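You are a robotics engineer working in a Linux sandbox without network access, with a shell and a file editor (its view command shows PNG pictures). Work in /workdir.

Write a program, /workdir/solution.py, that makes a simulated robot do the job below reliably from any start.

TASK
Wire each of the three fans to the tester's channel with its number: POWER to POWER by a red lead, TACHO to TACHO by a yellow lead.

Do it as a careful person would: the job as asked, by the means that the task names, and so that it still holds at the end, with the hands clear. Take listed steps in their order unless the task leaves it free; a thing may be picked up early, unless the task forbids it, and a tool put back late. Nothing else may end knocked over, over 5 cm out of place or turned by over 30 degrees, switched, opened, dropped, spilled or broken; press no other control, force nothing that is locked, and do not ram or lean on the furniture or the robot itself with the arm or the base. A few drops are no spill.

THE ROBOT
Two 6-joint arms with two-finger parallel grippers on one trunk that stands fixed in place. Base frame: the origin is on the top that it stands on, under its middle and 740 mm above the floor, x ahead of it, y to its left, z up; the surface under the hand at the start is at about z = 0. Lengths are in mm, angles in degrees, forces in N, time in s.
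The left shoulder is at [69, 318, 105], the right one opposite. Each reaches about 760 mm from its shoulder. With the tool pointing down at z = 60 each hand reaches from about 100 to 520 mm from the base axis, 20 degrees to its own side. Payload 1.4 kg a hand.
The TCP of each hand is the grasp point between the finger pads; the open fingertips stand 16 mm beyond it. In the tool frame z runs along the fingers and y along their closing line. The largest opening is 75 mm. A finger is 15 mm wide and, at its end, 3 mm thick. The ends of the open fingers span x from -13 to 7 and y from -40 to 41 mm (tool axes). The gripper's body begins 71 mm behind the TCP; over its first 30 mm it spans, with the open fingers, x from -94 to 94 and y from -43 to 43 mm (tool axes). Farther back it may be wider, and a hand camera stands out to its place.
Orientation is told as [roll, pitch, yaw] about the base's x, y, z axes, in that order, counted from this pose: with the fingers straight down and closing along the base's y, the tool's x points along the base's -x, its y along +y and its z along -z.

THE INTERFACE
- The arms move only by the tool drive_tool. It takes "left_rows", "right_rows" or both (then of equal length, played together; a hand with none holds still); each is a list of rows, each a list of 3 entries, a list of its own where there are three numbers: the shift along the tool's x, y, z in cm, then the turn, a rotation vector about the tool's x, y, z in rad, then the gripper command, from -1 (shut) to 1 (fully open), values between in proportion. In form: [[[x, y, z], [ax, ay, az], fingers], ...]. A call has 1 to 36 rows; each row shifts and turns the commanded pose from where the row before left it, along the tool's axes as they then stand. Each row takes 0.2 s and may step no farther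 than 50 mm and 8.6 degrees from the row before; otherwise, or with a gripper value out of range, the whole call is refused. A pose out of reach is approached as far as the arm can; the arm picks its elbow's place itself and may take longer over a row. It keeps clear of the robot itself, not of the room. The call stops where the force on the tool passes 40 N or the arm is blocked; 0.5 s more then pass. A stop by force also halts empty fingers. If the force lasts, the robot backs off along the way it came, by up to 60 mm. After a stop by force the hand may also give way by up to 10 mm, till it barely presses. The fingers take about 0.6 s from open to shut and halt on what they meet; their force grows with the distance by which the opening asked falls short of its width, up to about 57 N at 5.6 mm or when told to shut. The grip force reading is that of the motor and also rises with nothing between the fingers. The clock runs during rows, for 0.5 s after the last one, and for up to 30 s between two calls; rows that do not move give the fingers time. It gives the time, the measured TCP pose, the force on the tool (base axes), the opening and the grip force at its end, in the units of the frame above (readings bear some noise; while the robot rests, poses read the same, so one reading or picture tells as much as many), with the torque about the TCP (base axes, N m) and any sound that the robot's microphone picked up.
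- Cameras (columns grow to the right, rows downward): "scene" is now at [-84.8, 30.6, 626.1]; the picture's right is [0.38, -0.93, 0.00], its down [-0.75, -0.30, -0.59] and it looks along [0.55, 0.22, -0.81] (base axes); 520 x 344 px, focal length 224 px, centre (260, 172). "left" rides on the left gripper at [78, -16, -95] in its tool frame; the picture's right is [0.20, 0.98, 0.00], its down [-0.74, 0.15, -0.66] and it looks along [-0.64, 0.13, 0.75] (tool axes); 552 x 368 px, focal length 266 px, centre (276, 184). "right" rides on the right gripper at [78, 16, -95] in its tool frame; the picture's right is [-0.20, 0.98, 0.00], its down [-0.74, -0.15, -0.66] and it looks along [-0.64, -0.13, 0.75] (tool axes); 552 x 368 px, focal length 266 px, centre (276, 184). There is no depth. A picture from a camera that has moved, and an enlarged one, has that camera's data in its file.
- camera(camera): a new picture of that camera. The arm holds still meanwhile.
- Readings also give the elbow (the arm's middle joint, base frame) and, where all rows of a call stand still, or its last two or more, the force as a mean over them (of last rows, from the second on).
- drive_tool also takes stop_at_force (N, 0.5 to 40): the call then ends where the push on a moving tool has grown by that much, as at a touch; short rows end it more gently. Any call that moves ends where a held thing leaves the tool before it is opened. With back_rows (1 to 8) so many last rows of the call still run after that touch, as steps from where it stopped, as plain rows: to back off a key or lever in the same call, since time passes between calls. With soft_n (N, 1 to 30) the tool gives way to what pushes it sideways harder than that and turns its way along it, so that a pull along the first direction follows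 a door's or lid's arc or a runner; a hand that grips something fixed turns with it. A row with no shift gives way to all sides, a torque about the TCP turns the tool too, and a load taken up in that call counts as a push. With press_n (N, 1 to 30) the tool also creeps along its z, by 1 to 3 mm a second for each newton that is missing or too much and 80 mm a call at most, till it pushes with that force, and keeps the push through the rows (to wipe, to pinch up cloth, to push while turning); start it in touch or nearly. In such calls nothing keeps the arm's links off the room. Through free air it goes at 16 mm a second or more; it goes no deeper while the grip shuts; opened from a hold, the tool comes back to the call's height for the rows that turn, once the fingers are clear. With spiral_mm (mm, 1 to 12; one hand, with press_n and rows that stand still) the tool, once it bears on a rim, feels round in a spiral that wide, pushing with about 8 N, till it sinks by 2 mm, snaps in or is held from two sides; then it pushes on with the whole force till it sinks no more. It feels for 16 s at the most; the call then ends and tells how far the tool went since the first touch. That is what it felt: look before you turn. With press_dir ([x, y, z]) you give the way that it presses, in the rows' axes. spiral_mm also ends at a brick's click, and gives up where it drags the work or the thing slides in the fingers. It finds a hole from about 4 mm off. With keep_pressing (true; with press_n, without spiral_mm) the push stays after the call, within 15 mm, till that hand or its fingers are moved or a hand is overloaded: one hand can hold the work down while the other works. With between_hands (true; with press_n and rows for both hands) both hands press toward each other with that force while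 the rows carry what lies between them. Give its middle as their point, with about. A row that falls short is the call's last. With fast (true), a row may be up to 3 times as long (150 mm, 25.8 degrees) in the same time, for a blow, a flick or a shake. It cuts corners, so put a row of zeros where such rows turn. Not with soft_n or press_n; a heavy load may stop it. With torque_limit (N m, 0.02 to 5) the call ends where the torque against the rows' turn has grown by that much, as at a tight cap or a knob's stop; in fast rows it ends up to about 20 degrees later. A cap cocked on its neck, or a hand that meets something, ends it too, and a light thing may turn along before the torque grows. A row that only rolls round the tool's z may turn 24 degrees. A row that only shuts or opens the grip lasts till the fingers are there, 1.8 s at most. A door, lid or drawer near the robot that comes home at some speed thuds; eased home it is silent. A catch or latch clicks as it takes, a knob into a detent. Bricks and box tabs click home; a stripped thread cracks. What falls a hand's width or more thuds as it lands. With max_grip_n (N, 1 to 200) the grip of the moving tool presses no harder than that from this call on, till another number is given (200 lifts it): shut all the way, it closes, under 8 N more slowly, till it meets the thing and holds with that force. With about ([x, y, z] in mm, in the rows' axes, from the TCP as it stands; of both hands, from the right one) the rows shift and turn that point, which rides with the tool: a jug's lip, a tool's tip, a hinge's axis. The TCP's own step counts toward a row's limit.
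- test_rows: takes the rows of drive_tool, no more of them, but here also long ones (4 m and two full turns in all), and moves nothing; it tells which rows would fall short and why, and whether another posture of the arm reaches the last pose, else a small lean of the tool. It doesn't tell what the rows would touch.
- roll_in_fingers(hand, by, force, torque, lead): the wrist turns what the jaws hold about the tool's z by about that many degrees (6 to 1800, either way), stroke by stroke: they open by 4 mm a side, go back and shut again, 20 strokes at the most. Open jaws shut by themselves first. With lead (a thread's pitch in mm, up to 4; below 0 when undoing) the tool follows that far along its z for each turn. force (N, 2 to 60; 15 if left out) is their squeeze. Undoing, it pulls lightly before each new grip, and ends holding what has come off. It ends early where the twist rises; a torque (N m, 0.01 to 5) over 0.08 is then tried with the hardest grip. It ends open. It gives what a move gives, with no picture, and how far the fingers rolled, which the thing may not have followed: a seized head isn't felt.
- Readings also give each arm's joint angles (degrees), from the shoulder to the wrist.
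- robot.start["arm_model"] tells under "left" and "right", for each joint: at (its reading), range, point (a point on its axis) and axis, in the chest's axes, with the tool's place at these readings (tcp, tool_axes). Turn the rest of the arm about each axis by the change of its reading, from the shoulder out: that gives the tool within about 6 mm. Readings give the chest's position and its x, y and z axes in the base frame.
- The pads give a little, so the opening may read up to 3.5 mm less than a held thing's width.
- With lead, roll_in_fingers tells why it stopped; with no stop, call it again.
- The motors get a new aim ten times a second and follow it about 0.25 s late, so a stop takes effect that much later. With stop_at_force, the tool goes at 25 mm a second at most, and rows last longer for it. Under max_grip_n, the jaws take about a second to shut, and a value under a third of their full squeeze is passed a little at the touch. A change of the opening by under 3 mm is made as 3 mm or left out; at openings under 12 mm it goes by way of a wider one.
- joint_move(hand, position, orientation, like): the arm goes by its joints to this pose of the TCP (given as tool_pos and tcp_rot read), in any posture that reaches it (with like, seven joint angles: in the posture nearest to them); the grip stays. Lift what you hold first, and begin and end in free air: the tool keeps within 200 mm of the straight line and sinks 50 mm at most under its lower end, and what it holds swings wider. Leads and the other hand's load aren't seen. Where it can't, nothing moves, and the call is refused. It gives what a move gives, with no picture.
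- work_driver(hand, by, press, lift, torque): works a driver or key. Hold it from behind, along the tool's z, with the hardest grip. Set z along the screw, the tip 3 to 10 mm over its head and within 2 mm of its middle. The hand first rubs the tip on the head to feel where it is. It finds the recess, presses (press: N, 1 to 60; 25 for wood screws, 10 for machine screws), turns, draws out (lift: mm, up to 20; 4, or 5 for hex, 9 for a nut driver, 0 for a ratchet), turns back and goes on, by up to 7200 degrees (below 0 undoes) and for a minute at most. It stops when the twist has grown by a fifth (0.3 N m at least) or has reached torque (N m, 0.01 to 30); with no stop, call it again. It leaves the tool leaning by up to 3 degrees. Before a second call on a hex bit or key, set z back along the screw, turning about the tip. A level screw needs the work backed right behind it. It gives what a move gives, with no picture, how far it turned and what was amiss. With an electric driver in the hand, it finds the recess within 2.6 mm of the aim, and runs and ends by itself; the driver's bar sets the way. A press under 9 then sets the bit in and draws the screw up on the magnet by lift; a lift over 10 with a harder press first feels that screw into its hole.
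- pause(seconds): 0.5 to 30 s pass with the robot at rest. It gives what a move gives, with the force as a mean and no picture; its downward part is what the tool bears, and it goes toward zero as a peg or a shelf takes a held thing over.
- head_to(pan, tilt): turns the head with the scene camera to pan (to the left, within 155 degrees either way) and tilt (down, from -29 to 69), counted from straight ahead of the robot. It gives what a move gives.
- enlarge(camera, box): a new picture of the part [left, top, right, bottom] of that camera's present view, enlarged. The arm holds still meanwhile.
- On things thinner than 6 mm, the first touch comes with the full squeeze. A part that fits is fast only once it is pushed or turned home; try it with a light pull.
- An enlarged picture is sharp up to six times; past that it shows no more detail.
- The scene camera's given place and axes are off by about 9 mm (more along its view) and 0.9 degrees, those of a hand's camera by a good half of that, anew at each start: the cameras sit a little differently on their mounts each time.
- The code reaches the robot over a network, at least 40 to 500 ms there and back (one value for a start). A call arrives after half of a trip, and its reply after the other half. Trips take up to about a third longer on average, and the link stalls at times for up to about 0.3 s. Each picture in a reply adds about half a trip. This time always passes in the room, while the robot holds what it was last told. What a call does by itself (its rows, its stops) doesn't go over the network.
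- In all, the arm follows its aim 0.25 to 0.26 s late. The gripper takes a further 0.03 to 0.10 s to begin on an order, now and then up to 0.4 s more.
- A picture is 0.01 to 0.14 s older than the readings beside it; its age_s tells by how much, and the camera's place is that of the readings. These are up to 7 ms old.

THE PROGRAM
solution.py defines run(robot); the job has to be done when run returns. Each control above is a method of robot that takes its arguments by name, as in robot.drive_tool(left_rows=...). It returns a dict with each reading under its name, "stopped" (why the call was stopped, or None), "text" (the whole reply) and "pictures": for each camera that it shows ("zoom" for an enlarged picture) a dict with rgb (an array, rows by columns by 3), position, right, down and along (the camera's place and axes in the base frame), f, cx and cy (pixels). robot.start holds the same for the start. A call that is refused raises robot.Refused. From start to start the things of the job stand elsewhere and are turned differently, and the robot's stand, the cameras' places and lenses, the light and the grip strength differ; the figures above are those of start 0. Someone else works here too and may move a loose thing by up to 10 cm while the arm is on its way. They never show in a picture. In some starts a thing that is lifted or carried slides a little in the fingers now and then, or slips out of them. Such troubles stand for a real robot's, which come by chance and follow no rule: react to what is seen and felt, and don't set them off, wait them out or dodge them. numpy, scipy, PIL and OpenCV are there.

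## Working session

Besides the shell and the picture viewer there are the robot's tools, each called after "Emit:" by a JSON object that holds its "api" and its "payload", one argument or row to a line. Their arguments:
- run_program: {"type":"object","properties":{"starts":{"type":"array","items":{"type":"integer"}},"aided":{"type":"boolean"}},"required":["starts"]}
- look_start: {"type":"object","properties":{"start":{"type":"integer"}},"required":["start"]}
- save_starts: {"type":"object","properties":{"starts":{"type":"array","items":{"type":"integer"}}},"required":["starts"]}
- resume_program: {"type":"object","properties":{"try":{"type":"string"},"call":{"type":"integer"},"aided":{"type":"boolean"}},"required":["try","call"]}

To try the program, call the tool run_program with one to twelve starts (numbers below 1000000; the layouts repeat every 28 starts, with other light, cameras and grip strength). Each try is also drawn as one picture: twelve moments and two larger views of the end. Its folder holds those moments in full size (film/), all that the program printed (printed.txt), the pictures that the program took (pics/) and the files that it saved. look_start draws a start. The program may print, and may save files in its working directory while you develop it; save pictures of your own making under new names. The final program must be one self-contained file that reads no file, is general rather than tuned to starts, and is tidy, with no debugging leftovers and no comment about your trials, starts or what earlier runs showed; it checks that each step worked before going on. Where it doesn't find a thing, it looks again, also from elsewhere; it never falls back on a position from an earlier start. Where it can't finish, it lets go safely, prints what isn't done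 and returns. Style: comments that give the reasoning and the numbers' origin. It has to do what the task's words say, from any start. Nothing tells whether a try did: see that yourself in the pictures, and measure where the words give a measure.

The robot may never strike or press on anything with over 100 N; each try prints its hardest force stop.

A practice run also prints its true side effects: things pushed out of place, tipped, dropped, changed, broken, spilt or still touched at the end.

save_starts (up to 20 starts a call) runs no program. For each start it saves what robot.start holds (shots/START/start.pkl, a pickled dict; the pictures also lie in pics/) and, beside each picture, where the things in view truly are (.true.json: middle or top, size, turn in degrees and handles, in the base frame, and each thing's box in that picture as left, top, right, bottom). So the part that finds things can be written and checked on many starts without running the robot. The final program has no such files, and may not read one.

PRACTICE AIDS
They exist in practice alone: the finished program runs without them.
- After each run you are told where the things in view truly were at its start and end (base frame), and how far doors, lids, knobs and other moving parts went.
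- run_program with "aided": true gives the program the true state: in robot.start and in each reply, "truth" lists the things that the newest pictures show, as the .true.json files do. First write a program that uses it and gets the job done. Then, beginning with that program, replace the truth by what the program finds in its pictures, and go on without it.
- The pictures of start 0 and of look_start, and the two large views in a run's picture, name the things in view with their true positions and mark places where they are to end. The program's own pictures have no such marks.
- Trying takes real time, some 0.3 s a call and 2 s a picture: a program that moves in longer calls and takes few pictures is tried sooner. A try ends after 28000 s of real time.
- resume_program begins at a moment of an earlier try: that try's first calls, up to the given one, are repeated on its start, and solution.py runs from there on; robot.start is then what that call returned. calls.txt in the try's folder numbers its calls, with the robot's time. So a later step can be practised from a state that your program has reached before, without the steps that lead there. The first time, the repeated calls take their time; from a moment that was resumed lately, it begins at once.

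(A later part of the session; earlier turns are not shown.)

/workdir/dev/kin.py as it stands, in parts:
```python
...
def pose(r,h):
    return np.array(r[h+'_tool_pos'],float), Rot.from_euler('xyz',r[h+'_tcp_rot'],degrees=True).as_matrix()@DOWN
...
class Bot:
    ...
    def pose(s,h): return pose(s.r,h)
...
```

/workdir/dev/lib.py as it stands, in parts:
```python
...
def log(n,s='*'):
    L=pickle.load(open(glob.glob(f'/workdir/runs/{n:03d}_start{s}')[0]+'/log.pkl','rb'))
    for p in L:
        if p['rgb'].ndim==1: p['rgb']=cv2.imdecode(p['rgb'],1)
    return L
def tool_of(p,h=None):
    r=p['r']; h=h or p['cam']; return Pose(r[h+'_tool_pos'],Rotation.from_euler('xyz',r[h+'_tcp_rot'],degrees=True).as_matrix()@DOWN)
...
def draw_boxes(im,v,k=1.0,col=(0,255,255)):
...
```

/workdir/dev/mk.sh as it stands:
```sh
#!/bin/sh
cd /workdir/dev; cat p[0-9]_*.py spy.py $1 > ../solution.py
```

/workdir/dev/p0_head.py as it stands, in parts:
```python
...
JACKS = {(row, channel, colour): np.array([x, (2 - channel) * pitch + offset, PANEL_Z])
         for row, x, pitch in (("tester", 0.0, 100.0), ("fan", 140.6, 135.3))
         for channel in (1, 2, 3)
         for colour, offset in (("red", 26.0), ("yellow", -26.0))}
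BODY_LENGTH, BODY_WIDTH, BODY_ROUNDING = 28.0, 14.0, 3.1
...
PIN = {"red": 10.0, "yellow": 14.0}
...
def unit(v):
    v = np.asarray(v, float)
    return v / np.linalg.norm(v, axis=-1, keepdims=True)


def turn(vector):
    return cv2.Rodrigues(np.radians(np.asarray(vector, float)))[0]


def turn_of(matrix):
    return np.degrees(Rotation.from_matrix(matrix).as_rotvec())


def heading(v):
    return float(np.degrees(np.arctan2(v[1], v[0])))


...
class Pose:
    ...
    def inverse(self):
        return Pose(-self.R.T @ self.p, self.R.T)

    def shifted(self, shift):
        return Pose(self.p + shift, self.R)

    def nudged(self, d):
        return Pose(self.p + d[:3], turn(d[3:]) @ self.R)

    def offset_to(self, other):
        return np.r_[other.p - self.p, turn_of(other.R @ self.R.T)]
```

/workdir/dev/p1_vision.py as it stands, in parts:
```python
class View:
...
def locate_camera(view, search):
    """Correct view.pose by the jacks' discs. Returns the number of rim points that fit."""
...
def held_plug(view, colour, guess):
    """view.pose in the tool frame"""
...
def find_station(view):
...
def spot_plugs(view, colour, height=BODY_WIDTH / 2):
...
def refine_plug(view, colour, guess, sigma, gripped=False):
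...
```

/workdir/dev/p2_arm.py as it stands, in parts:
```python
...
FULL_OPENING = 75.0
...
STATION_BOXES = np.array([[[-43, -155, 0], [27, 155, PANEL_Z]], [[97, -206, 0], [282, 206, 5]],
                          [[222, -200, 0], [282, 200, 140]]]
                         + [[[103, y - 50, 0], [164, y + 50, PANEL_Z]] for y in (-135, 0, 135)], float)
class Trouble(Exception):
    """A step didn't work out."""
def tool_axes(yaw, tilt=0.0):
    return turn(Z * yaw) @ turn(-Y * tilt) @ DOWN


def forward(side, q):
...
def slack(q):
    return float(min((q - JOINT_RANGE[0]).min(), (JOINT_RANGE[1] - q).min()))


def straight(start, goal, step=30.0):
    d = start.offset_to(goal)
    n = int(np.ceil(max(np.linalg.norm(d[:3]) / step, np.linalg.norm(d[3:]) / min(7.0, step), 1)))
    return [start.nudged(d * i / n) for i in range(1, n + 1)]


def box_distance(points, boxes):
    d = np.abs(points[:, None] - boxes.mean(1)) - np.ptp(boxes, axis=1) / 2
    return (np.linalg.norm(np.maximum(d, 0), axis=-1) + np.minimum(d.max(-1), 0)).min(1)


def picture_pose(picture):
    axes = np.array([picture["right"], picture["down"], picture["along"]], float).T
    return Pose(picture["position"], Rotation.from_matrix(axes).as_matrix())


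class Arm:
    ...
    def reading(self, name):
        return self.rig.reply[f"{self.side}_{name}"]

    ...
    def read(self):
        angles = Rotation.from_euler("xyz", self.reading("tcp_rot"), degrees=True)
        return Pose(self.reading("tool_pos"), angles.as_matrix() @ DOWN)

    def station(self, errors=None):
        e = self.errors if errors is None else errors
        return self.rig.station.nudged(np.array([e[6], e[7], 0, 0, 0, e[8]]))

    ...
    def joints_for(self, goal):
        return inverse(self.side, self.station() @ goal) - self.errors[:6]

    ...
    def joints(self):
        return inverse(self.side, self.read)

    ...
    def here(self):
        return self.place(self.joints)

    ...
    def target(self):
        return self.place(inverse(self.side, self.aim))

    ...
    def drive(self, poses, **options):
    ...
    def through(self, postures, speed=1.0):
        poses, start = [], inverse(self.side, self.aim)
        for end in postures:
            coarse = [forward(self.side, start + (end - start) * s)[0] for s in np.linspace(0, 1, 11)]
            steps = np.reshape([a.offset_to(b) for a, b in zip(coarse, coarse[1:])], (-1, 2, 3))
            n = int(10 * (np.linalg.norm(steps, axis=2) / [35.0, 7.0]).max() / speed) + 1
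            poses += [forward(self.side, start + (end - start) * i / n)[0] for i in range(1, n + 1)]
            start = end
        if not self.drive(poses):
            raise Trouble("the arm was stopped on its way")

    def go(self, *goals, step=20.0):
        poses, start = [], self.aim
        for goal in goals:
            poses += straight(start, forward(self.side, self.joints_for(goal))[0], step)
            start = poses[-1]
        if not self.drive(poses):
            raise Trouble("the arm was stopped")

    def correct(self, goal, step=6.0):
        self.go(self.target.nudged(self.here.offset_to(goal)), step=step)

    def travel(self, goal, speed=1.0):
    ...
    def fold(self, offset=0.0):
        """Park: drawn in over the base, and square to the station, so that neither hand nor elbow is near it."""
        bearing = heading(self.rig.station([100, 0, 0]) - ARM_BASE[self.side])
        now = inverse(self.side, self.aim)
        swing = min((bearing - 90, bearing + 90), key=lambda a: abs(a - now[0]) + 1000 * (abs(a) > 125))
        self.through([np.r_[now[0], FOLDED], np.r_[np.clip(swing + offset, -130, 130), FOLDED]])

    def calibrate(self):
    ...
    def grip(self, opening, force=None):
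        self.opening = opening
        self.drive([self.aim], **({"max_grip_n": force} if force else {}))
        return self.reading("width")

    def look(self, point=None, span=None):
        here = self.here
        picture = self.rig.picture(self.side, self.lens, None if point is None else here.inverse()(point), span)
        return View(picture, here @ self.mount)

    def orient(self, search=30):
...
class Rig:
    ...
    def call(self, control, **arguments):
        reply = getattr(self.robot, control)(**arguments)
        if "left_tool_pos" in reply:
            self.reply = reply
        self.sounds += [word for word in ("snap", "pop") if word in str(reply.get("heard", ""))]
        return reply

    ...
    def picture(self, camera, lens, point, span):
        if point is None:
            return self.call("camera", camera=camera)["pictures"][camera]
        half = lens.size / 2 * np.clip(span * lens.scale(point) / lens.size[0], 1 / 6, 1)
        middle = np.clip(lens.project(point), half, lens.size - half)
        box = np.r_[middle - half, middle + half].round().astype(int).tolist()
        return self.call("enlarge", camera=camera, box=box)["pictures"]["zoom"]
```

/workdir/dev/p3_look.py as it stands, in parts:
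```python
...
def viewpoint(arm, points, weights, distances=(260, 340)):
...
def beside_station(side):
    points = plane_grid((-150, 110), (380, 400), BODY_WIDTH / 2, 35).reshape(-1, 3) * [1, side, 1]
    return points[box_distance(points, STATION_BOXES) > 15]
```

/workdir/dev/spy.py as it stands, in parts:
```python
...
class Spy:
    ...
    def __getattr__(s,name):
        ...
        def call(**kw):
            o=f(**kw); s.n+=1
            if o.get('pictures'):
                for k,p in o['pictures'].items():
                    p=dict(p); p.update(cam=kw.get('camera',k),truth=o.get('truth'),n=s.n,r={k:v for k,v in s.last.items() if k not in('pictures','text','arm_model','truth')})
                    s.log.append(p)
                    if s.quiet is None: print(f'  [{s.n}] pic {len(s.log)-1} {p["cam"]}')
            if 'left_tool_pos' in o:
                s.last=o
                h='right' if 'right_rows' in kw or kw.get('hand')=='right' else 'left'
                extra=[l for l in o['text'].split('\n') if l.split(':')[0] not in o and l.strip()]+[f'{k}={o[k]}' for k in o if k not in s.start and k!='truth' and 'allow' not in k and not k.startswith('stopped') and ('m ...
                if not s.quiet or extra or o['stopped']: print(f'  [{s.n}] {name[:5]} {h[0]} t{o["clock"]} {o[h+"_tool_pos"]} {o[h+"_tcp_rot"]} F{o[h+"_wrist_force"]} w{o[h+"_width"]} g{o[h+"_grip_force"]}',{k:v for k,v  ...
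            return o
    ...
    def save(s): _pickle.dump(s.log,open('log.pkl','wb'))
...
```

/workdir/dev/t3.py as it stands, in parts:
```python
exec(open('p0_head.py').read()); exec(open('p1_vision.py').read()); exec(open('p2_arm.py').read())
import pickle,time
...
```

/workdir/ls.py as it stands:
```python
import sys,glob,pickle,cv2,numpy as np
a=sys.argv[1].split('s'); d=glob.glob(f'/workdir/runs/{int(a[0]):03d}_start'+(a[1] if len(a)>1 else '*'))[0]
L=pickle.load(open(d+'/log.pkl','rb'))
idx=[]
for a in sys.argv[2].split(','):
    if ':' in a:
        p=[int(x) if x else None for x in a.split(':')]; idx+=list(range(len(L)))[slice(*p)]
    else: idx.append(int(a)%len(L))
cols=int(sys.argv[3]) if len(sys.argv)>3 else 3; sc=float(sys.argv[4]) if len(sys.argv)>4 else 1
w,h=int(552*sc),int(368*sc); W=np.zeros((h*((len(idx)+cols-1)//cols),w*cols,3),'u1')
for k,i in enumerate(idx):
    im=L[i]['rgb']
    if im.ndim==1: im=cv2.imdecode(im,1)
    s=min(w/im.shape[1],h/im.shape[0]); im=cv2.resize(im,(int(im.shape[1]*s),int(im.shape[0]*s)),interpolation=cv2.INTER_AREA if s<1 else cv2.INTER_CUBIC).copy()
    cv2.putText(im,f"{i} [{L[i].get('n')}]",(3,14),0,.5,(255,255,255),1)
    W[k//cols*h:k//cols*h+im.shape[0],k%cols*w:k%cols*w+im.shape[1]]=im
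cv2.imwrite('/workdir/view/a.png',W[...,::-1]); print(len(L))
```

```bash
cd /workdir/dev; sed -i 's/("fan", 140.6, 135.3)/("fan", 140.0, 135.0)/' p0_head.py; cat > t13.py <<'E'
exec(open('lib.py').read())
print(pickle.load(open('stations.pkl','rb'))[8])
for s in (8,3):
    L=[p for p in log(15,s) if 'tag' in p and p['rim']>=60]; side=L[0]['cam']
    print([ (t['name'],t['centre'],t.get('yaw')) for t in L[0]['truth'] if 'plug' not in t['name'] and 'lead' not in t['name']])
    ST=Pose(*L[0]['station'])
    for p in L:
        v=View(p,Pose(*p['pose'])); n=locate_camera(v,20)
        T=ST@v.pose@Pose(*p['mount']).inverse(); R=tool_of(p)
        print(n,inverse(side,R).round(0),R.offset_to(T).round(1),(inverse(side,T)-inverse(side,R)).round(1))
E
python t13.py
```

```text
(np.float64(342.0), np.float64(-234.0), np.float64(45.0))
[]
519 [ 34.   6.  89.  76.  16. -20.] [-6.8 -2.8 -1.6 -2.4  3.3  3.5] [ 0.6  0.9 -0.4  2.7 -0.3 -3.1]
192 [ 42.  -9. 102.  68. -24.  79.] [-7.8 -4.1 -3.6 -0.3 -0.3  3.5] [ 0.2 -0.1  0.6  1.  -0.7 -3.6]
348 [ 43.   7.  81.  81. -23. 103.] [-5.4 -0.8 -4.6 -0.5  0.   3.1] [ 0.4  0.6  0.1  0.8 -0.1 -3. ]
170 [  15.   19.   79.   60.   33. -110.] [-7.2  1.8 -6.1 -2.2  4.3  3. ] [ 0.4 -0.3  0.8  2.4 -0.1 -3.4]
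134 [  31.   19.  102.   42.   59. -108.] [-1.  -1.6 -6.  -3.5  6.   1.3] [-0.2  1.2 -1.4  4.7 -0.5 -2.8]
477 [ 40. -21. 120.  54.  -2.  -0.] [-5.3 -4.  -6.4 -3.4  0.8  3.6] [ 1.2  1.1  0.   1.8  0.8 -3.1]
288 [49. 11. 90. 53. 10. 27.] [-3.6 -7.4 -7.7 -4.   1.3  3.7] [ 0.1  1.4 -0.8  2.6  0.  -4. ]
165 [  3.  51.  26.  82. -21. -54.] [-13.5  -3.2 -16.7  -1.3   2.8   3.4] [-0.1 -2.8  8.5 -1.4 -0.  -4. ]
239 [ -6.   9.  92.  59. -19. -44.] [ 2.1 -1.  14.2 -1.3 -2.4  3.5] [ 0.1 -0.9 -1.8  1.5 -0.2 -3.8]
[]
480 [-47.  -3. 112.  80. -41.  69.] [ 0.3  8.9 -5.5  0.5  3.3  1.6] [ 2.5  0.9 -0.3  1.   1.8  1.6]
192 [  4.  -5. 105.  63. -40.  88.] [  0.7  -3.1 -14.1  -3.7   3.    0.5] [ 0.5  2.6 -1.7  3.   3.3 -1.1]
359 [ 11.   6.  84.  77. -32.  60.] [ -2.2  -6.7 -11.1  -3.9   2.7   0.8] [ 0.2  2.3 -1.8  3.7  3.2 -1.4]
161 [ -7.  13.  86.  77.  39. -96.] [ 1.1 -1.6  0.9 -1.2  5.1  1.5] [ 0.3  2.5 -2.5  3.8  1.8 -1.7]
448 [ 34. -19. 118.  57.  12.  35.] [ -0.2 -16.7  -9.9  -5.3   2.3   0.6] [-1.3  2.1  0.   2.1  2.2 -3. ]
265 [27. 13. 86. 58. 15. 46.] [ -2.3 -12.9  -9.4  -5.1   3.6   0.9] [-0.3  3.1 -2.7  4.4  2.4 -2.3]
192 [-30.  15.  84.  59. -21. -45.] [-5.3  3.2 -8.9 -0.6  5.3  0.5] [ 1.4  2.8 -2.8  4.4  3.3 -0.2]
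344 [-39. -18. 117.  56. -18. -34.] [-6.8  5.3 -9.8 -0.   4.4  0.1] [2.1 1.2 0.4 1.8 3.3 0.7]
```

```bash
cd /workdir/dev; cat > t13.py <<'E'
exec(open('lib.py').read())
for s in (8,):
    A=log(15,s); L=[p for p in A if 'tag' in p and p['rim']>=60]; side=L[0]['cam']
    m=tool_of(A[1]).inverse()@picture_pose(A[1])
    for p in L: print((tool_of(p)@m).offset_to(picture_pose(p)).round(1),p.get('age_s'),p['r']['right_wrist_force'],p['r']['clock'])
    p=L[-1]; ST=Pose(*p['station']); M=Pose(*p['mount'])
    g=(ST.inverse()@tool_of(p).nudged(np.array([-5,-3,-6,-1.5,3,3.4])))@M
    v=View(p,g); im=cv2.resize(p['rgb'],None,fx=3,fy=3,interpolation=cv2.INTER_CUBIC); 
    draw_boxes(im,v,3,(255,0,255)); n=locate_camera(v,20); print(n,g.offset_to(v.pose).round(1)); draw_boxes(im,v,3)
    cv2.imwrite('/workdir/view/a.png',im[:600,...,::-1])
E
python t13.py; tail -5 ../runs/015_start8/calls.txt | cut -c1-300
```

```text
[ 0.6 -0.3  0.3  0.   0.   0.1] 0.046 [-4.4, -2.7, -4.1] 16.2
[-0.4  0.6  0.   0.   0.  -0.1] 0.036 [1.9, -0.8, -2.1] 20.1
[-0.3  1.   0.3 -0.   0.  -0.2] 0.02 [-3.2, -5.1, -5.5] 22.2
[ 1.3 -0.4  0.8  0.   0.1 -0.1] 0.02 [-1.5, -0.7, -0.3] 28.9
[ 1.4 -0.7  1.1  0.   0.2 -0.1] 0.033 [-0.5, -0.1, 1.3] 30.7
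[ 0.9  0.2  0.1 -0.   0.1  0. ] 0.046 [2.1, 1.4, 1.2] 35.2
[ 0.3  0.1 -0.1  0.   0.   0. ] 0.036 [2.7, 4.0, 2.4] 37.3
[ 0.   0.3 -1.1  0.   0.4 -0.1] 0.029 [-10.4, 0.7, -5.8] 40.2
[ 0.6 -0.4 -0.2  0.   0.  -0.2] 0.02 [7.5, -1.4, 3.2] 42.4
0 [0. 0. 0. 0. 0. 0.]
24 37.3 s camera
25 40.2 s drive_tool
26 40.3 s camera
27 42.4 s drive_tool
28 42.4 s camera
```

View /workdir/view/a.png

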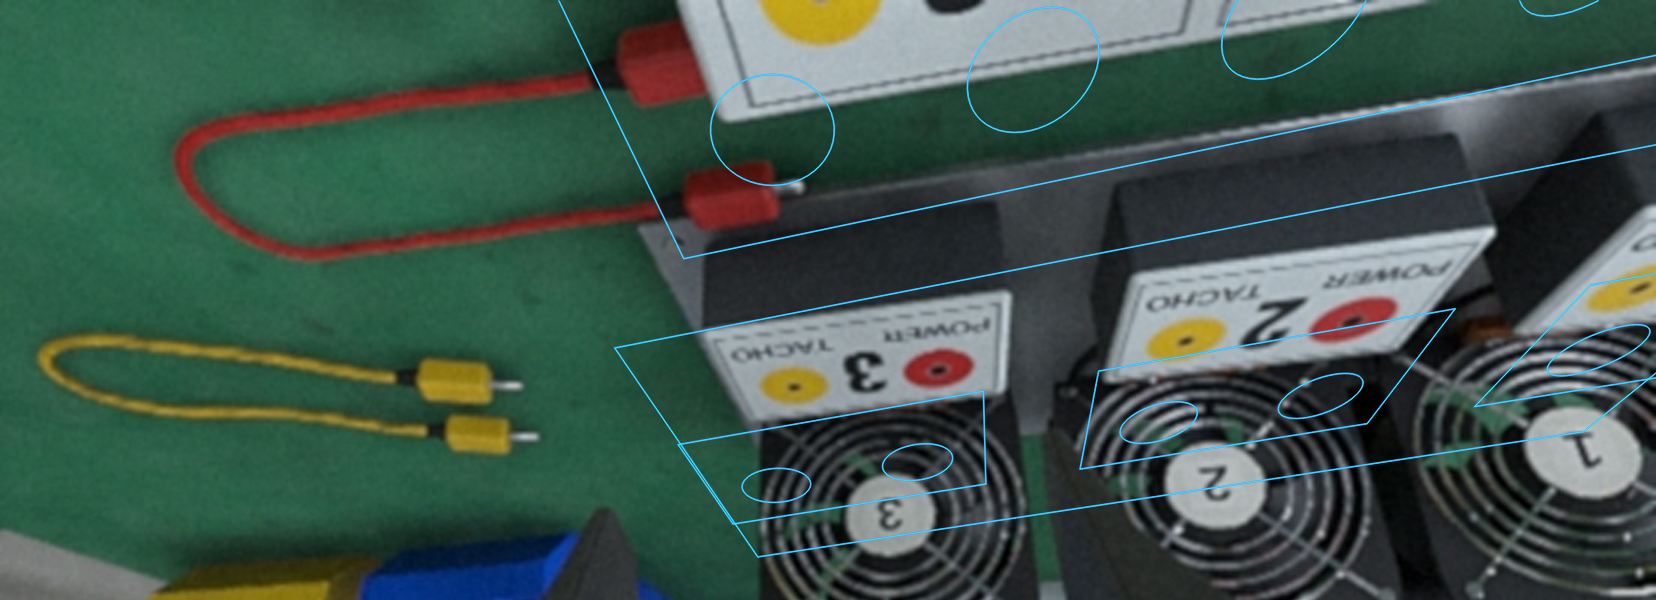

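```bash
cd /workdir/dev; cat > e11.py <<'E'
def run(robot):
    spy=Spy(robot); spy.quiet=True
    r=spy.pause(seconds=.5); spy.start=r; rig=Rig(spy); a=rig.arms['right']
    rig.station=Pose([342,-234,0],turn(Z*45)); a.mount=a.lens.pose=a.mount.shifted([4.2,.9,-.3])
    last=Pose([-107.1,-110.7,201.4],(rig.station.inverse()@a.read@a.mount).R).nudged(np.array([0,0,0,-2.6,-.8,3.5])); lr=a.read
    def rec(tag):
        nonlocal last,lr
        v=a.look(); v.pose=last@a.mount.inverse()@lr.inverse()@a.read@a.mount; n=locate_camera(v,44); last=v.pose; lr=a.read
        T=rig.station@v.pose@a.mount.inverse(); print(tag,n,a.joints.round(0),a.read.offset_to(T).round(1),(inverse('right',T)-a.joints).round(1),a.reading('wrist_force'))
    try:
        rec('now'); rig.call('pause',seconds=3); rec('later')
        a.through([a.joints])
        for d in ([-30,0,0],[-30,0,0],[30,0,0],[30,0,0],[0,0,30],[0,0,-30],[-30,30,0],[0,0,30],[0,0,-30]):
            a.drive(straight(a.aim,a.aim.shifted(rig.station.R@d),10)); rec(d)
    finally: spy.save()
E
sh mk.sh e11.py
```

```text
(no output)
```

Emit:
{"api": "resume_program", "payload": {
  "try": "015_start8",
  "call": 28
}}

```text
start 8: the program ran to its end; ended at 62 s after 25 calls; force stops 0; side effects: none; picture: runs/016_start8/film.png
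truly, at the start (base frame, mm): red test lead middle [91.0, 84.0, 4.0]; red plug middle [112.0, -21.0, 7.0], turned -168.0 degrees; red plug middle [151.0, 4.0, 7.0], turned -106.0 degrees; red test lead middle [577.0, -378.0, 3.0]; red plug middle [488.0, -326.0, 7.0], turned -40.0 degrees; red plug middle [521.0, -291.0, 7.0], turned 45.0 degrees; red test lead middle [184.0, 164.0, 3.0]; red plug middle [273.0, 111.0, 7.0], turned -7.0 degrees; red plug middle [287.0, 157.0, 7.0], turned -6.0 degrees; yellow test lead middle [526.0, -496.0, 3.0]; yellow plug middle [452.0, -422.0, 7.0], turned -56.0 degrees; yellow test lead middle [152.0, 58.0, 3.0]; yellow plug middle [241.0, 1.0, 7.0], turned -23.0 degrees; yellow plug middle [257.0, 47.0, 7.0], turned -25.0 degrees; yellow test lead middle [745.0, -421.0, 3.0]; yellow plug middle [680.0, -338.0, 7.0], turned -64.0 degrees
truly, at the end (base frame, mm): red test lead middle [91.0, 84.0, 4.0]; red plug middle [112.0, -21.0, 7.0], turned -168.0 degrees; red plug middle [151.0, 4.0, 7.0], turned -106.0 degrees; red test lead middle [577.0, -378.0, 3.0]; red plug middle [488.0, -326.0, 7.0], turned -40.0 degrees; red plug middle [521.0, -291.0, 7.0], turned 45.0 degrees; red test lead middle [184.0, 164.0, 3.0]; red plug middle [273.0, 111.0, 7.0], turned -7.0 degrees; red plug middle [287.0, 157.0, 7.0], turned -6.0 degrees; yellow test lead middle [526.0, -496.0, 3.0]; yellow plug middle [452.0, -422.0, 7.0], turned -56.0 degrees; yellow plug middle [493.0, -397.0, 7.0], turned -64.0 degrees; yellow test lead middle [152.0, 58.0, 3.0]; yellow plug middle [241.0, 1.0, 7.0], turned -23.0 degrees; yellow plug middle [257.0, 47.0, 7.0], turned -25.0 degrees; yellow test lead middle [745.0, -421.0, 3.0]
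  [1] pause l t43.5 [120.2, 414.9, 194.3] [0.1, -19.1, 62.5] F[0.1, -0.2, -0.9] w74.9 g0.1 {'seconds': 0.5}  ['left_mean force=[0.32, -1.25, -1.09]']
now 344 [ -7.   9.  92.  59. -19. -44.] [ 1.8 -0.1 -3.9 -0.9  0.9  4.7] [ 0.1  2.  -1.9  2.3 -0.6 -4.9] [3.4, -1.2, 3.9]
later 347 [ -7.   9.  92.  59. -19. -44.] [ 1.9 -0.  -4.  -0.8  0.9  4.6] [ 0.1  2.  -1.9  2.3 -0.7 -4.9] [3.6, -1.0, 2.8]
[-30, 0, 0] 432 [-11.   5.  96.  59. -20. -48.] [ 2.   1.2 -3.8 -0.6  0.8  4.5] [ 0.3  1.8 -1.5  1.9 -0.6 -4.5] [1.1, -0.4, 0.8]
[-30, 0, 0] 459 [-15.   2.  99.  61. -22. -53.] [ 2.4  1.8 -3.4 -0.4  0.7  4.6] [ 0.4  1.9 -1.5  1.9 -0.6 -4.5] [2.8, -0.4, 0.9]
[30, 0, 0] 444 [-11.   4.  97.  60. -21. -49.] [ 1.9 -0.6 -3.3 -0.6  0.8  4.3] [-0.   1.9 -1.7  2.1 -0.7 -4.7] [-2.2, -0.5, -0.7]
[30, 0, 0] 381 [ -7.   8.  93.  59. -19. -44.] [ 1.8 -1.6 -3.5 -0.8  0.9  4.4] [-0.1  2.1 -2.   2.4 -0.7 -4.9] [-0.3, -1.0, 1.6]
[0, 0, 30] 282 [ -7.   9.  85.  65. -19. -44.] [ 2.2 -1.2 -3.8 -0.8  0.8  4.4] [-0.1  2.  -1.9  2.2 -0.7 -4.8] [-3.3, 0.4, -1.1]
[0, 0, -30] 378 [ -7.   9.  93.  59. -19. -44.] [ 1.8 -1.3 -4.1 -0.8  1.   4.4] [-0.1  2.1 -2.   2.4 -0.6 -4.8] [3.0, -0.6, 2.0]
[-30, 30, 0] 491 [ -8.  -0. 102.  58. -19. -45.] [ 1.8  0.8 -4.  -0.8  1.   4.6] [ 0.3  2.  -1.5  2.  -0.6 -4.7] [2.7, -0.5, 1.1]
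[0, 0, 30] 487 [ -8.  -0.  95.  65. -19. -45.] [ 1.9  0.7 -3.7 -0.8  0.9  4.6] [ 0.3  1.9 -1.5  1.9 -0.6 -4.7] [-2.1, -0.2, -1.1]
[0, 0, -30] 494 [ -8.  -1. 102.  59. -19. -45.] [ 1.9  0.6 -4.  -0.8  0.9  4.6] [ 0.3  2.  -1.5  1.9 -0.5 -4.7] [2.6, -0.6, 1.5]
```

```bash
cd /workdir/dev; cat > t13.py <<'E'
exec(open('lib.py').read())
A=log(15,8); B=log(16,8)
cv2.imwrite('/workdir/view/a.png',np.hstack([A[13]['rgb'],B[1]['rgb'],B[2]['rgb']])[...,::-1])
for p in (A[13],B[1],B[2]): print(p['position'],p['along'],p['age_s'],p['r']['right_tool_pos'],p['r']['right_joint angles'],p['r']['clock'])
E
python t13.py; ls ../runs/015_start8/ ../runs/015_start8/pics | head -50
```

```text
[ 330.1 -377.   191.5] [ 0.7887  0.4951 -0.3645] 0.02 [426.9, -315.4, 143.1] [-6.4, 8.5, 0.0, 92.1, 58.8, 70.8, -44.3] 42.4
[ 331.6 -377.7  193.8] [ 0.7917  0.4938 -0.3596] 0.028 [428.9, -316.6, 145.5] [-6.6, 8.6, 0.0, 91.6, 58.8, 70.8, -44.3] 43.5
[ 331.6 -377.7  193.7] [ 0.7917  0.4938 -0.3596] 0.028 [428.9, -316.6, 145.5] [-6.6, 8.6, 0.0, 91.6, 58.8, 70.8, -44.3] 43.5
../runs/015_start8/:
calls.txt
film
film.png
log.pkl
pics
printed.txt
solution.py

../runs/015_start8/pics:
000_left.json
000_left.png
000_right.json
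000_right.png
000_scene.json
000_scene.png
001_left.json
001_left.png
002_right.json
002_right.png
007_zoom.json
007_zoom.png
009_zoom.json
009_zoom.png
012_zoom.json
012_zoom.png
014_right.json
014_right.png
017_right.json
017_right.png
019_right.json
019_right.png
022_right.json
022_right.png
024_right.json
024_right.png
027_right.json
027_right.png
029_right.json
029_right.png
031_right.json
031_right.png
034_right.json
034_right.png
```

View /workdir/view/a.png

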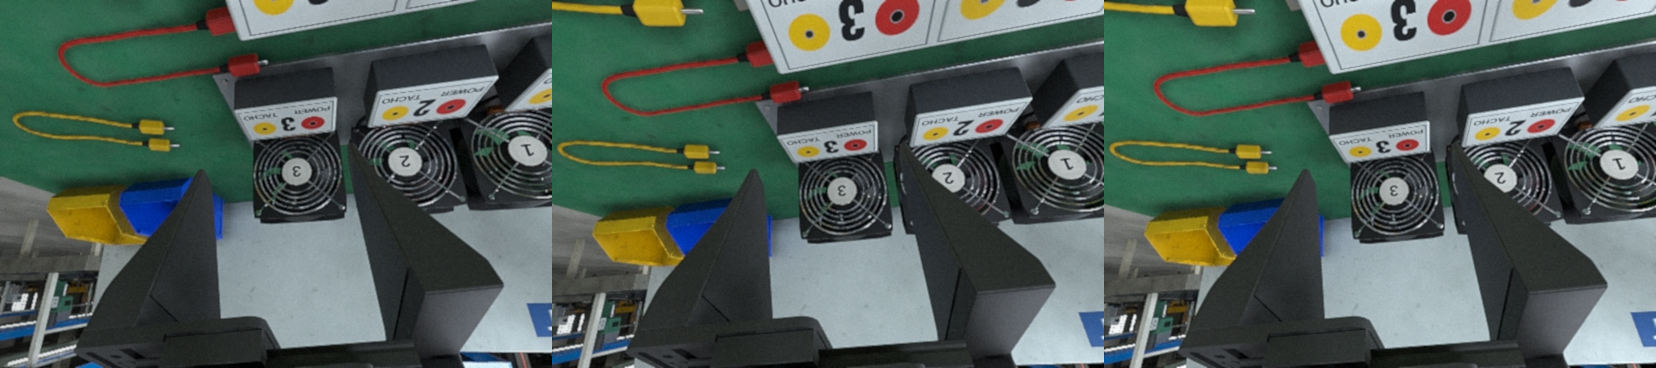

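```bash
cd /workdir/dev; python - <<'E'
import re
s=open('p2_arm.py').read()
s=s.replace('''def straight(start, goal, step=30.0):
    d = start.offset_to(goal)
    n = int(np.ceil(max(np.linalg.norm(d[:3]) / step, np.linalg.norm(d[3:]) / min(7.0, step), 1)))
    return [start.nudged(d * i / n) for i in range(1, n + 1)]
''','''def eased(steps):
    n = int(steps * np.pi / 2) + 1
    return (1 - np.cos(np.pi * np.arange(1, n + 1) / n)) / 2


def straight(start, goal, step=30.0):
    d = start.offset_to(goal)
    steps = max(np.linalg.norm(d[:3]) / step, np.linalg.norm(d[3:]) / min(7.0, step))
    return [start.nudged(d * share) for share in eased(steps)]
''')
s=s.replace('''            n = int(10 * (np.linalg.norm(steps, axis=2) / [35.0, 7.0]).max() / speed) + 1
            poses += [forward(self.side, start + (end - start) * i / n)[0] for i in range(1, n + 1)]
            start = end
        if not self.drive(poses):''','''            shares = eased(10 * (np.linalg.norm(steps, axis=2) / [35.0, 7.0]).max() / speed)
            poses += [forward(self.side, start + (end - start) * share)[0] for share in shares]
            start = end
        if not self.drive(poses + poses[-1:] * 3):''')
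s=s.replace('''        if not self.drive(poses):
            raise Trouble("the arm was stopped")''','''        if not self.drive(poses + poses[-1:] * 2):
            raise Trouble("the arm was stopped")''')
open('p2_arm.py','w').write(s)
E
cat > p4_skills.py <<'E'


GRIP_ON_PLUG = np.array([0.0, 0.0, -20.0])
GRIP_ON_TOOL = np.array([-3.0, 0.0, 9.0])
PICK_OPENING = 30.0
WALL_X = STATION_BOXES[0, 1, 0]


class Plug:
    def __init__(self, colour, pose):
        self.colour, self.pose = colour, pose

    @property
    def p(self):
        return self.pose([0, 0, -BODY_LENGTH / 2])

    def __repr__(self):
        return f"{self.colour[0]}{self.p.round().astype(int)}@{heading(self.pose.R[:, 2]):.0f}"


def see_plugs(view):
    found = []
    for colour in PIN:
        for score, guess in spot_plugs(view, colour):
            pose, quality = refine_plug(view, colour, guess, [8, 8, 0.5, 0.5, 0.5, 15])
            plug = Plug(colour, pose)
            sight = np.linspace(plug.p + 5 * Z, view.pose.p, 60)
            if quality > 0.62 and score > 1.1 and box_distance(sight, STATION_BOXES).min() > -3:
                found.append(plug)
    return found


def grasp_pose(plug, axes):
    tips = np.array([[x, y * (PICK_OPENING / 2 + 2), z] for x, z in ((4, 16), (-11, 9)) for y in (-1, 1)])
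    pose = Pose(plug.pose(GRIP_ON_PLUG) - axes @ GRIP_ON_TOOL, axes)
    floor = plug.pose(GRIP_ON_PLUG)[2] - BODY_WIDTH / 2
    return pose.shifted(Z * (floor - pose(tips)[:, 2].min()))


def plan_grasp(arm, plug):
    """Returns cost, the tool's axes and whether the plug can be stood up from that grip."""
    options = []
    for turned in (0, 12, -12, 24, -24, 180, 168, -168, 156, -156):
        skew = min(abs(turned), 180 - abs(turned))
        for tilt in range(-30, 41, 10):
            for lean in (0, 10, -10, 20, -20, 30, -30):
                usable = abs(turned) < 90 and tilt <= 10 and abs(lean) <= 20
                cost = 60 * (not usable) + skew ** 2 / 20 + lean ** 2 / 12 + (tilt + 5) ** 2 / 60
                options.append((cost, turned, tilt, lean, usable))
    best = (np.inf, None, False)
    for cost, turned, tilt, lean, usable in sorted(options):
        if cost > best[0]:
            break
        axes = turn(Z * (heading(plug.pose.R[:, 2]) + 180 + turned)) @ turn(X * lean) @ tool_axes(0, tilt)
        pose = grasp_pose(plug, axes)
        q, above = arm.joints_for(pose), arm.joints_for(pose.shifted(45 * Z))
        room = min(slack(q), slack(above))
        if room < 3:
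            continue
        clearance = arm.clearance(q, PICK_OPENING)
        if clearance > 0:
            cost += 3 * max(10 - room, 0) + 5 * max(8 - clearance, 0)
            best = min(best, (cost, axes, usable), key=lambda c: c[0])
    return best


def relocate(arm, plug):
    view = arm.look(plug.p, 130)
    guesses = [pose for _, pose in spot_plugs(view, plug.colour, plug.p[2])]
    near = [pose for pose in guesses if np.linalg.norm(pose.p - plug.pose.p) < 22 and pose.R[:, 2] @ plug.pose.R[:, 2] > 0.8]
    for guess in sorted(near, key=lambda pose: np.linalg.norm(pose.p - plug.pose.p)) + [plug.pose]:
        pose, quality = refine_plug(view, plug.colour, guess, [8, 8, 5, 4, 4, 15])
        if quality > 0.6:
            note("relocated", plug, Plug(plug.colour, pose), round(quality, 2))
            plug.pose = pose
            return
    raise Trouble(f"the {plug.colour} plug isn't where it was seen")


def measure_hold(arm, colour):
    view = arm.look(arm.here(arm.held([0, 0, -10])), 75)
    view.pose = arm.mount
    hold, quality = held_plug(view, colour, arm.held)
    note("hold", hold and (hold.p.round(1), turn_of(hold.R).round(1)), round(quality, 2))
    if quality > 0.7:
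        arm.held = hold
    return quality > 0.7


def pick(arm, plug):
    _, axes, usable = plan_grasp(arm, plug)
    if axes is None:
        raise Trouble(f"no way to grip the {plug.colour} plug")
    note("grasp", plug, heading(-axes[:, 0]), np.degrees(axes[2, :2]).round(), usable)
    arm.opening = PICK_OPENING
    arm.travel(grasp_pose(plug, axes).shifted(50 * Z))
    direction = heading(plug.pose.R[:, 2])
    for height in (22, 22, -3):
        relocate(arm, plug)
        turned = turn(Z * (heading(plug.pose.R[:, 2]) - direction)) @ axes
        goal = grasp_pose(plug, turned).shifted(height * Z)
        note("off", arm.here.offset_to(goal).round(1))
        arm.correct(goal, step=8)
    note("landed", arm.here.offset_to(goal).round(1), arm.reading("wrist_force"))
    width = arm.grip(0, force=20)
    along = unit((turned.T @ plug.pose.R[:, 2]) * [1, 0, 1])
    arm.held = Pose(GRIP_ON_TOOL - along * GRIP_ON_PLUG[2], np.array([np.cross(Y, along), Y, along]).T)
    arm.go(arm.target.shifted(45 * Z), step=12)
    note("width", width, arm.reading("width"))
    if not 11 < arm.reading("width") < 16:
        raise Trouble(f"missed the {plug.colour} plug")
    measure_hold(arm, plug.colour)
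    return usable


def pitch_of(hold):
    return np.degrees(np.arctan2(hold.R[0, 2], hold.R[2, 2]))


def stand_up(arm, colour, side):
    for attempt in range(3):
        pitch = pitch_of(arm.held)
        if pitch < 33:
            return
        pivot = arm.held([0, 0, arm.held.inverse()(GRIP_ON_TOOL)[2]])
        lever = np.linalg.norm(arm.held(Z * PIN[colour]) - pivot)
        first = min(25.0, pitch - 25)

        def at(share, push):
            tilt = first + (8 - first) * share ** 2
            slope = np.radians(90 - pitch + first + (pitch - first - 15) * share)
            point = np.array([WALL_X + 2 - push + lever * np.cos(slope), side * 138, 24 + lever * np.sin(slope)])
            return Pose(point - tool_axes(0, tilt) @ pivot, tool_axes(0, tilt))

        if attempt == 0:
            arm.travel(at(0, -8).shifted([0, side * 90, 35]), 0.6)
            arm.travel(at(0, -8).shifted(35 * Z), 0.6)
        note("rim", arm.orient()[1])
        arm.correct(at(0, -8), step=8)
        arm.correct(at(0, -4))
        lag = arm.here.offset_to(arm.target)
        note("lag", lag.round(1), arm.here.offset_to(at(0, -4)).round(1))
        arm.grip(0, force=3)
        arm.go(*[at(share, push).nudged(lag) for share, push in ((0, 4), (0.25, 9), (0.5, 12), (0.75, 13), (1, 13))], step=4)
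        note("end", arm.here.offset_to(at(1, 0)).round(1))
        snapshot(arm)
        arm.grip(0, force=60)
        arm.go(at(1, -10).nudged(lag), at(1, -15).shifted(35 * Z).nudged(lag), step=8)
        arm.held = Pose(pivot, turn(Y * 25)).shifted(turn(Y * 25)[:, 2] * (lever - PIN[colour]))
        measure_hold(arm, colour)
    raise Trouble("the plug doesn't stand up in the fingers")


def insertion_pose(arm, jack, yaw, gap):
    return Pose(JACKS[jack] + Z * (PIN[jack[2]] + gap), tool_axes(yaw)) @ arm.held.inverse()


def plan_insertion(arm, jack):
    def worth(yaw):
        postures = [arm.joints_for(insertion_pose(arm, jack, yaw, gap)) for gap in (-14, 30)]
        return min(min(map(slack, postures)), 12) + min(arm.clearance(postures[0]), 14) - abs(yaw) / 15

    return max(range(-90, 91, 10), key=worth)


def insert(arm, jack):
    colour = jack[2]
    yaw = plan_insertion(arm, jack)
    arm.travel(insertion_pose(arm, jack, yaw, 30), 0.6)
    for attempt in range(3):
        arm.orient()
        arm.correct(insertion_pose(arm, jack, yaw, 16))
        measure_hold(arm, colour)
        for gap in (6, 3, 3, 3, 3, 3, 3):
            _, rim = arm.orient(12)
            tip = (arm.here @ arm.held)(Z * PIN[colour]) - JACKS[jack]
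            lean = np.degrees(np.linalg.norm((arm.here @ arm.held).R[:2, 2]))
            note("tip", tip.round(1), round(lean, 1), rim)
            if np.linalg.norm(tip[:2]) < 0.8 and lean < 1.5 and tip[2] < 6:
                break
            arm.correct(insertion_pose(arm, jack, yaw, gap))
        arm.rig.sounds.clear()
        arm.drive([arm.aim] * 10, press_n=25, press_dir=arm.held.R[:, 2].tolist(), spiral_mm=4)
        arm.aim = arm.read
        arm.orient(12)
        note("pressed", ((arm.here @ arm.held)(Z * PIN[colour]) - JACKS[jack]).round(1), arm.rig.sounds)
        if "snap" in arm.rig.sounds:
            break
        arm.go(arm.here.shifted(30 * Z), step=5)
    else:
        raise Trouble(f"the plug doesn't go into {jack}")
    arm.grip(26)
    arm.held = None
    arm.rig.seated.add(jack)
    back = unit(arm.here.R[:, 0] * [1, 1, 0])
    arm.go(arm.target.shifted(12 * back + 25 * Z), arm.target.shifted(45 * back + 70 * Z), step=12)


def survey(arm, points):
    weights, plugs = np.ones(len(points)), []
    arm.opening = FULL_OPENING
    for _ in range(3):
        pose, seen = viewpoint(arm, points, weights)
        arm.travel(pose)
        view, _ = arm.orient()
        for plug in see_plugs(view):
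            if all(np.linalg.norm(plug.p - other.p) > 15 or plug.colour != other.colour for other in plugs):
                plugs.append(plug)
        weights = weights * (1 - seen) ** 2 + 1e-3
    return plugs
E
cat >> spy.py <<'E'
def note(*a): print(f'[{SPY.n}]',*[round(float(x),1) if isinstance(x,(float,np.floating)) and abs(x)>2 else x for x in a])
def snapshot(arm,point=None,span=250):
    "scene zoom"
    rig=arm.rig; p=SPY.start['pictures'].get('scene') or SCENE[0]; lens=View(p,picture_pose(p))
    pt=arm.station()(arm.here.p if point is None else point)
    rig.picture('scene',lens,pt,span)
def opening(robot):
    global SPY
    SPY=spy=Spy(robot); spy.quiet=True; rig=Rig(spy); np.set_printoptions(suppress=True)
    p=robot.start['pictures']['scene']; score,rig.station=find_station(View(p,picture_pose(p)))
    for a in rig.arms.values(): a.through([a.joints-[0,15,0,0,0,0]])
    near,far=sorted(rig.arms.values(),key=lambda a:np.linalg.norm(a.base))
    far.fold(); near.calibrate()
    pose,seen=viewpoint(near,np.array(list(JACKS.values())),np.ones(12)); near.travel(pose); near.orient(45)
    return spy,rig,near
E
cat > e12.py <<'E'
def run(robot):
    spy,rig,arm=opening(robot)
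    try:
        side=1; ch,colour=2,'red'
        plugs=survey(arm,beside_station(side)); note(plugs)
        mine=sorted([p for p in plugs if p.colour==colour and p.p[1]*side>0],key=lambda p:p.p[0])[:2]
        others=[p for p in plugs if p not in mine]
        plug=min(mine,key=lambda p:plan_grasp(arm,p)[0])
        for row in ('fan','tester'):
            pick(arm,plug); stand_up(arm,colour,side); snapshot(arm,[60,100,30],600)
            insert(arm,(row,ch,colour)); 
            plugs=survey(arm,beside_station(side)); note(plugs); snapshot(arm,[60,100,30],600)
            if row=='fan': plug=max([p for p in plugs if p.colour==colour],key=lambda p:min(np.linalg.norm(p.p-o.p) for o in others if o.colour==colour))
    except Trouble as t: print('TROUBLE',t)
    finally: spy.save()
E
sh mk.sh e12.py
```

```text
(no output)
```

Emit:
{"api": "run_program", "payload": {
  "starts": [0]
}}

```text
start 0: the program ran to its end; ended at 202 s after 85 calls; force stops 0; side effects: ri red0 a is still touched; picture: runs/017_start0/film.png
truly, at the start (base frame, mm): red test lead middle [261.0, 489.0, 3.0]; red plug middle [183.0, 420.0, 7.0], turned -115.0 degrees; red plug middle [223.0, 393.0, 7.0], turned -114.0 degrees; red test lead middle [355.0, -164.0, 3.0]; red plug middle [345.0, -62.0, 7.0], turned -94.0 degrees; red plug middle [393.0, -68.0, 7.0], turned -81.0 degrees; red test lead middle [441.0, 520.0, 4.0]; red plug middle [475.0, 422.0, 7.0], turned -154.0 degrees; red plug middle [517.0, 450.0, 7.0], turned -96.0 degrees; yellow test lead middle [178.0, -107.0, 3.0]; yellow plug middle [184.0, -2.0, 7.0], turned -105.0 degrees; yellow plug middle [230.0, -16.0, 7.0], turned -113.0 degrees; yellow test lead middle [424.0, 562.0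, 4.0]; yellow plug middle [364.0, 476.0, 7.0], turned -108.0 degrees; yellow plug middle [412.0, 455.0, 7.0], turned -38.0 degrees; yellow test lead middle [468.0, -138.0, 3.0]
truly, at the end (base frame, mm): red test lead middle [419.0, 315.0, 68.0]; red plug middle [400.0, 223.0, 65.0], turned -179.0 degrees; red test lead middle [355.0, -164.0, 3.0]; red plug middle [345.0, -62.0, 7.0], turned -94.0 degrees; red plug middle [393.0, -68.0, 7.0], turned -81.0 degrees; red test lead middle [441.0, 520.0, 4.0]; red plug middle [475.0, 422.0, 7.0], turned -133.0 degrees; red plug middle [517.0, 450.0, 7.0], turned -96.0 degrees; yellow test lead middle [178.0, -107.0, 3.0]; yellow plug middle [184.0, -2.0, 7.0], turned -105.0 degrees; yellow plug middle [230.0, -16.0, 7.0], turned -113.0 degrees; yellow plug middle [366.0, 475.0, 7.0], turned -106.0 degrees; yellow plug middle [412.0, 454.0, 7.0], turned -41.0 degrees; yellow test lead middle [468.0, -138.0, 3.0]; yellow plug middle [477.0, -33.0, 7.0], turned 72.0 degrees; yellow plug middle [523.0, -48.0, 7.0], turned -115.0 degrees
4.3, -0.1] F[2.0, 0.5, 0.5] w13.0 g56.9   ['left_mean force=[0.97, -0.98, 0.95]']
[60] tip [-1.  -0.6  0.9] 0.2 200
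  [61] drive l t142.7 [412.7, 221.4, 83.3] [1.5, -24.4, -0.1] F[0.7, -0.5, 0.8] w13.0 g57.7   ['left_mean force=[-0.63, -0.23, -1.55]']
[62] tip [-0.6 -0.3  0.8] 0.1 198
  [63] drive l t161.4 [413.8, 220.5, 71.2] [0.5, -31.3, 0.2] F[-1.9, -0.7, 10.0] w13.0 g56.8 {'press_n': 25, 'spiral_mm': 4}  ['left_mean force=[-1.52, 0.27, 9.94]', 'the left tool went since the first touch=[0.6, -0.4, 1.4]']
[64] pressed [ 6.1 -0.6 -9.1] []
  [65] drive l t164.9 [396.9, 224.4, 77.8] [1.7, -26.2, -0.2] F[-4.3, 0.0, -0.9] w13.0 g57.2   ['left_mean force=[-4.06, 1.06, -0.28]']
  [67] drive l t167.8 [414.8, 218.9, 91.8] [1.3, -23.0, 0.3] F[-1.1, 0.0, -0.5] w13.0 g56.7   ['left_mean force=[-4.75, 0.85, -1.9]']
[68] hold (array([13.5, -0.1, 17.6]), array([-0.1, 38.6, -0. ])) 0.49
[69] tip [ 0.6 -2.5  9. ] 1.5 208
  [70] drive l t169.9 [411.8, 220.8, 87.6] [1.4, -23.7, 0.5] F[1.6, -1.8, 0.5] w13.0 g57.1   ['left_mean force=[3.48, -1.16, 1.06]']
[71] tip [-2.  -1.2  4.8] 0.9 205
  [72] drive l t171.6 [412.2, 221.5, 85.2] [1.4, -24.5, 0.4] F[0.7, -0.1, 0.1] w13.0 g56.8   ['left_mean force=[1.4, -0.85, 0.18]']
[73] tip [-1.1 -0.5  2.5] 0.2 202
  [74] drive l t173.3 [412.4, 221.9, 85.3] [1.7, -24.6, -0.1] F[1.4, -1.0, -0.6] w13.0 g57.0   ['left_mean force=[0.95, -0.65, -0.04]']
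[75] tip [-0.8  0.3  2.6] 0.2 201
  [76] drive l t174.9 [414.5, 221.9, 88.0] [1.8, -24.8, 0.2] F[-1.2, 1.0, -0.9] w13.0 g57.6   ['left_mean force=[-1.87, 0.74, -0.77]']
[77] tip [1.5 0.4 5.4] 0.4 204
  [78] drive l t176.6 [414.5, 221.8, 87.5] [1.7, -24.8, 0.2] F[-0.5, -1.0, 0.3] w13.0 g56.0   ['left_mean force=[1.07, -0.89, 0.96]']
[79] tip [1.6 0.6 4.9] 0.4 204
  [80] drive l t178.2 [412.8, 222.2, 84.0] [1.7, -24.4, 0.4] F[-1.0, 0.2, -0.7] w13.0 g56.8   ['left_mean force=[-0.05, -0.67, 0.02]']
[81] tip [-0.5  1.   1.7] 0.1 199
  [82] drive l t179.9 [412.7, 221.7, 84.0] [1.5, -24.3, 0.1] F[0.4, 0.3, 0.2] w13.0 g57.1   ['left_mean force=[-1.26, 0.19, -0.95]']
  [83] drive l t198.2 [413.4, 220.0, 71.1] [0.5, -29.8, 1.2] F[2.9, 1.4, 12.3] w13.0 g57.0 {'press_n': 25, 'spiral_mm': 4}  ['left_mean force=[-1.67, 0.24, 10.16]', 'the left tool went since the first touch=[0.7, -0.1, 1.1]']
[84] pressed [ 4.6 -0.4 -9.9] []
  [85] drive l t201.7 [399.8, 222.8, 76.0] [1.6, -24.9, 0.4] F[-2.0, 1.1, 0.1] w13.0 g56.6   ['left_mean force=[-3.42, 0.93, -1.26]']
TROUBLE the plug doesn't go into ('fan', 2, 'red')
```

```bash
cd /workdir; sed -i "s/ and ('mean' not in k or h in k)\]/ and 'mean' not in k]/" dev/spy.py; grep -v '^  \[' runs/017_start0/printed.txt | head -50; grep -n "press_n" runs/017_start0/printed.txt | head -1; python ls.py 17 6:30 6 0.5
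```

```text
[17] [r[240 255   7]@-56, r[-54 198   7]@-124, r[198 228   7]@-59, r[-93 225   7]@-124, y[136 262   7]@-110, y[ 88 284   7]@-109]
[17] grasp r[-93 225   7]@-124 55.6 [10.  0.] True
[20] relocated r[-93 225   7]@-124 r[-92 221  10]@-124 0.91
[20] off [  1.8  -4.5 -24.7  -0.    0.    1. ]
[22] relocated r[-92 221  10]@-124 r[-92 221  11]@-124 0.9
[22] off [ 1.5  0.3 -1.5 -0.1  0.1 -0.2]
[24] relocated r[-92 221  11]@-124 r[-92 221  10]@-124 0.9
[24] off [  0.2  -0.3 -25.   -0.2   0.1  -0.2]
[25] landed [-1.6 -0.8 -4.5  0.  -0.   0. ] [-2.3, 0.5, 7.7]
[27] width 13.4 13.4
[28] hold (array([16.3,  0. , 13.3]), array([-0. , 80.4, -0.1])) 0.78
[31] rim 189
[33] lag [ 3.4  0.8  1.4  0.3 -0.6  0. ] [ 1.   0.4  3.1  0.2 -0.5 -0.3]
[35] end [-4.3 -0.2 -5.3  0.1  4.5  0.1]
[39] hold (array([15.5,  0.1, 17.2]), array([ 0.1, 64.5,  0.1])) 0.61
[44] hold (array([13.7, -0.1, 18.1]), array([-0. , 41.7, -0.1])) 0.54
[45] tip [ 0.8 -1.7 17.5] 0.3 217
[47] tip [-0.1 -0.7  6.3] 0.0 206
[49] tip [-0.4  0.6  2.4] 0.1 202
[51] pressed [  3.2   0.7 -10.1] []
[55] hold (array([13.7, -0.1, 17.9]), array([-0. , 40.3, -0.1])) 0.56
[56] tip [ 0.6 -1.9 15. ] 0.3 214
[58] tip [-1.5 -1.3  8.2] 0.5 207
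[60] tip [-1.  -0.6  0.9] 0.2 200
[62] tip [-0.6 -0.3  0.8] 0.1 198
[64] pressed [ 6.1 -0.6 -9.1] []
[68] hold (array([13.5, -0.1, 17.6]), array([-0.1, 38.6, -0. ])) 0.49
[69] tip [ 0.6 -2.5  9. ] 1.5 208
[71] tip [-2.  -1.2  4.8] 0.9 205
[73] tip [-1.1 -0.5  2.5] 0.2 202
[75] tip [-0.8  0.3  2.6] 0.2 201
[77] tip [1.5 0.4 5.4] 0.4 204
[79] tip [1.6 0.6 4.9] 0.4 204
[81] tip [-0.5  1.   1.7] 0.1 199
[84] pressed [ 4.6 -0.4 -9.9] []
TROUBLE the plug doesn't go into ('fan', 2, 'red')
46:  [50] drive l t130.5 [412.9, 220.8, 70.9] [0.7, -28.4, 1.3] F[-0.8, 1.0, 9.5] w13.0 g56.7 {'press_n': 25, 'spiral_mm': 4}  ['left_mean force=[-2.38, 0.21, 10.26]', 'the left tool went since the first touch=[0.8, 0.2, 0.8]']
38
```

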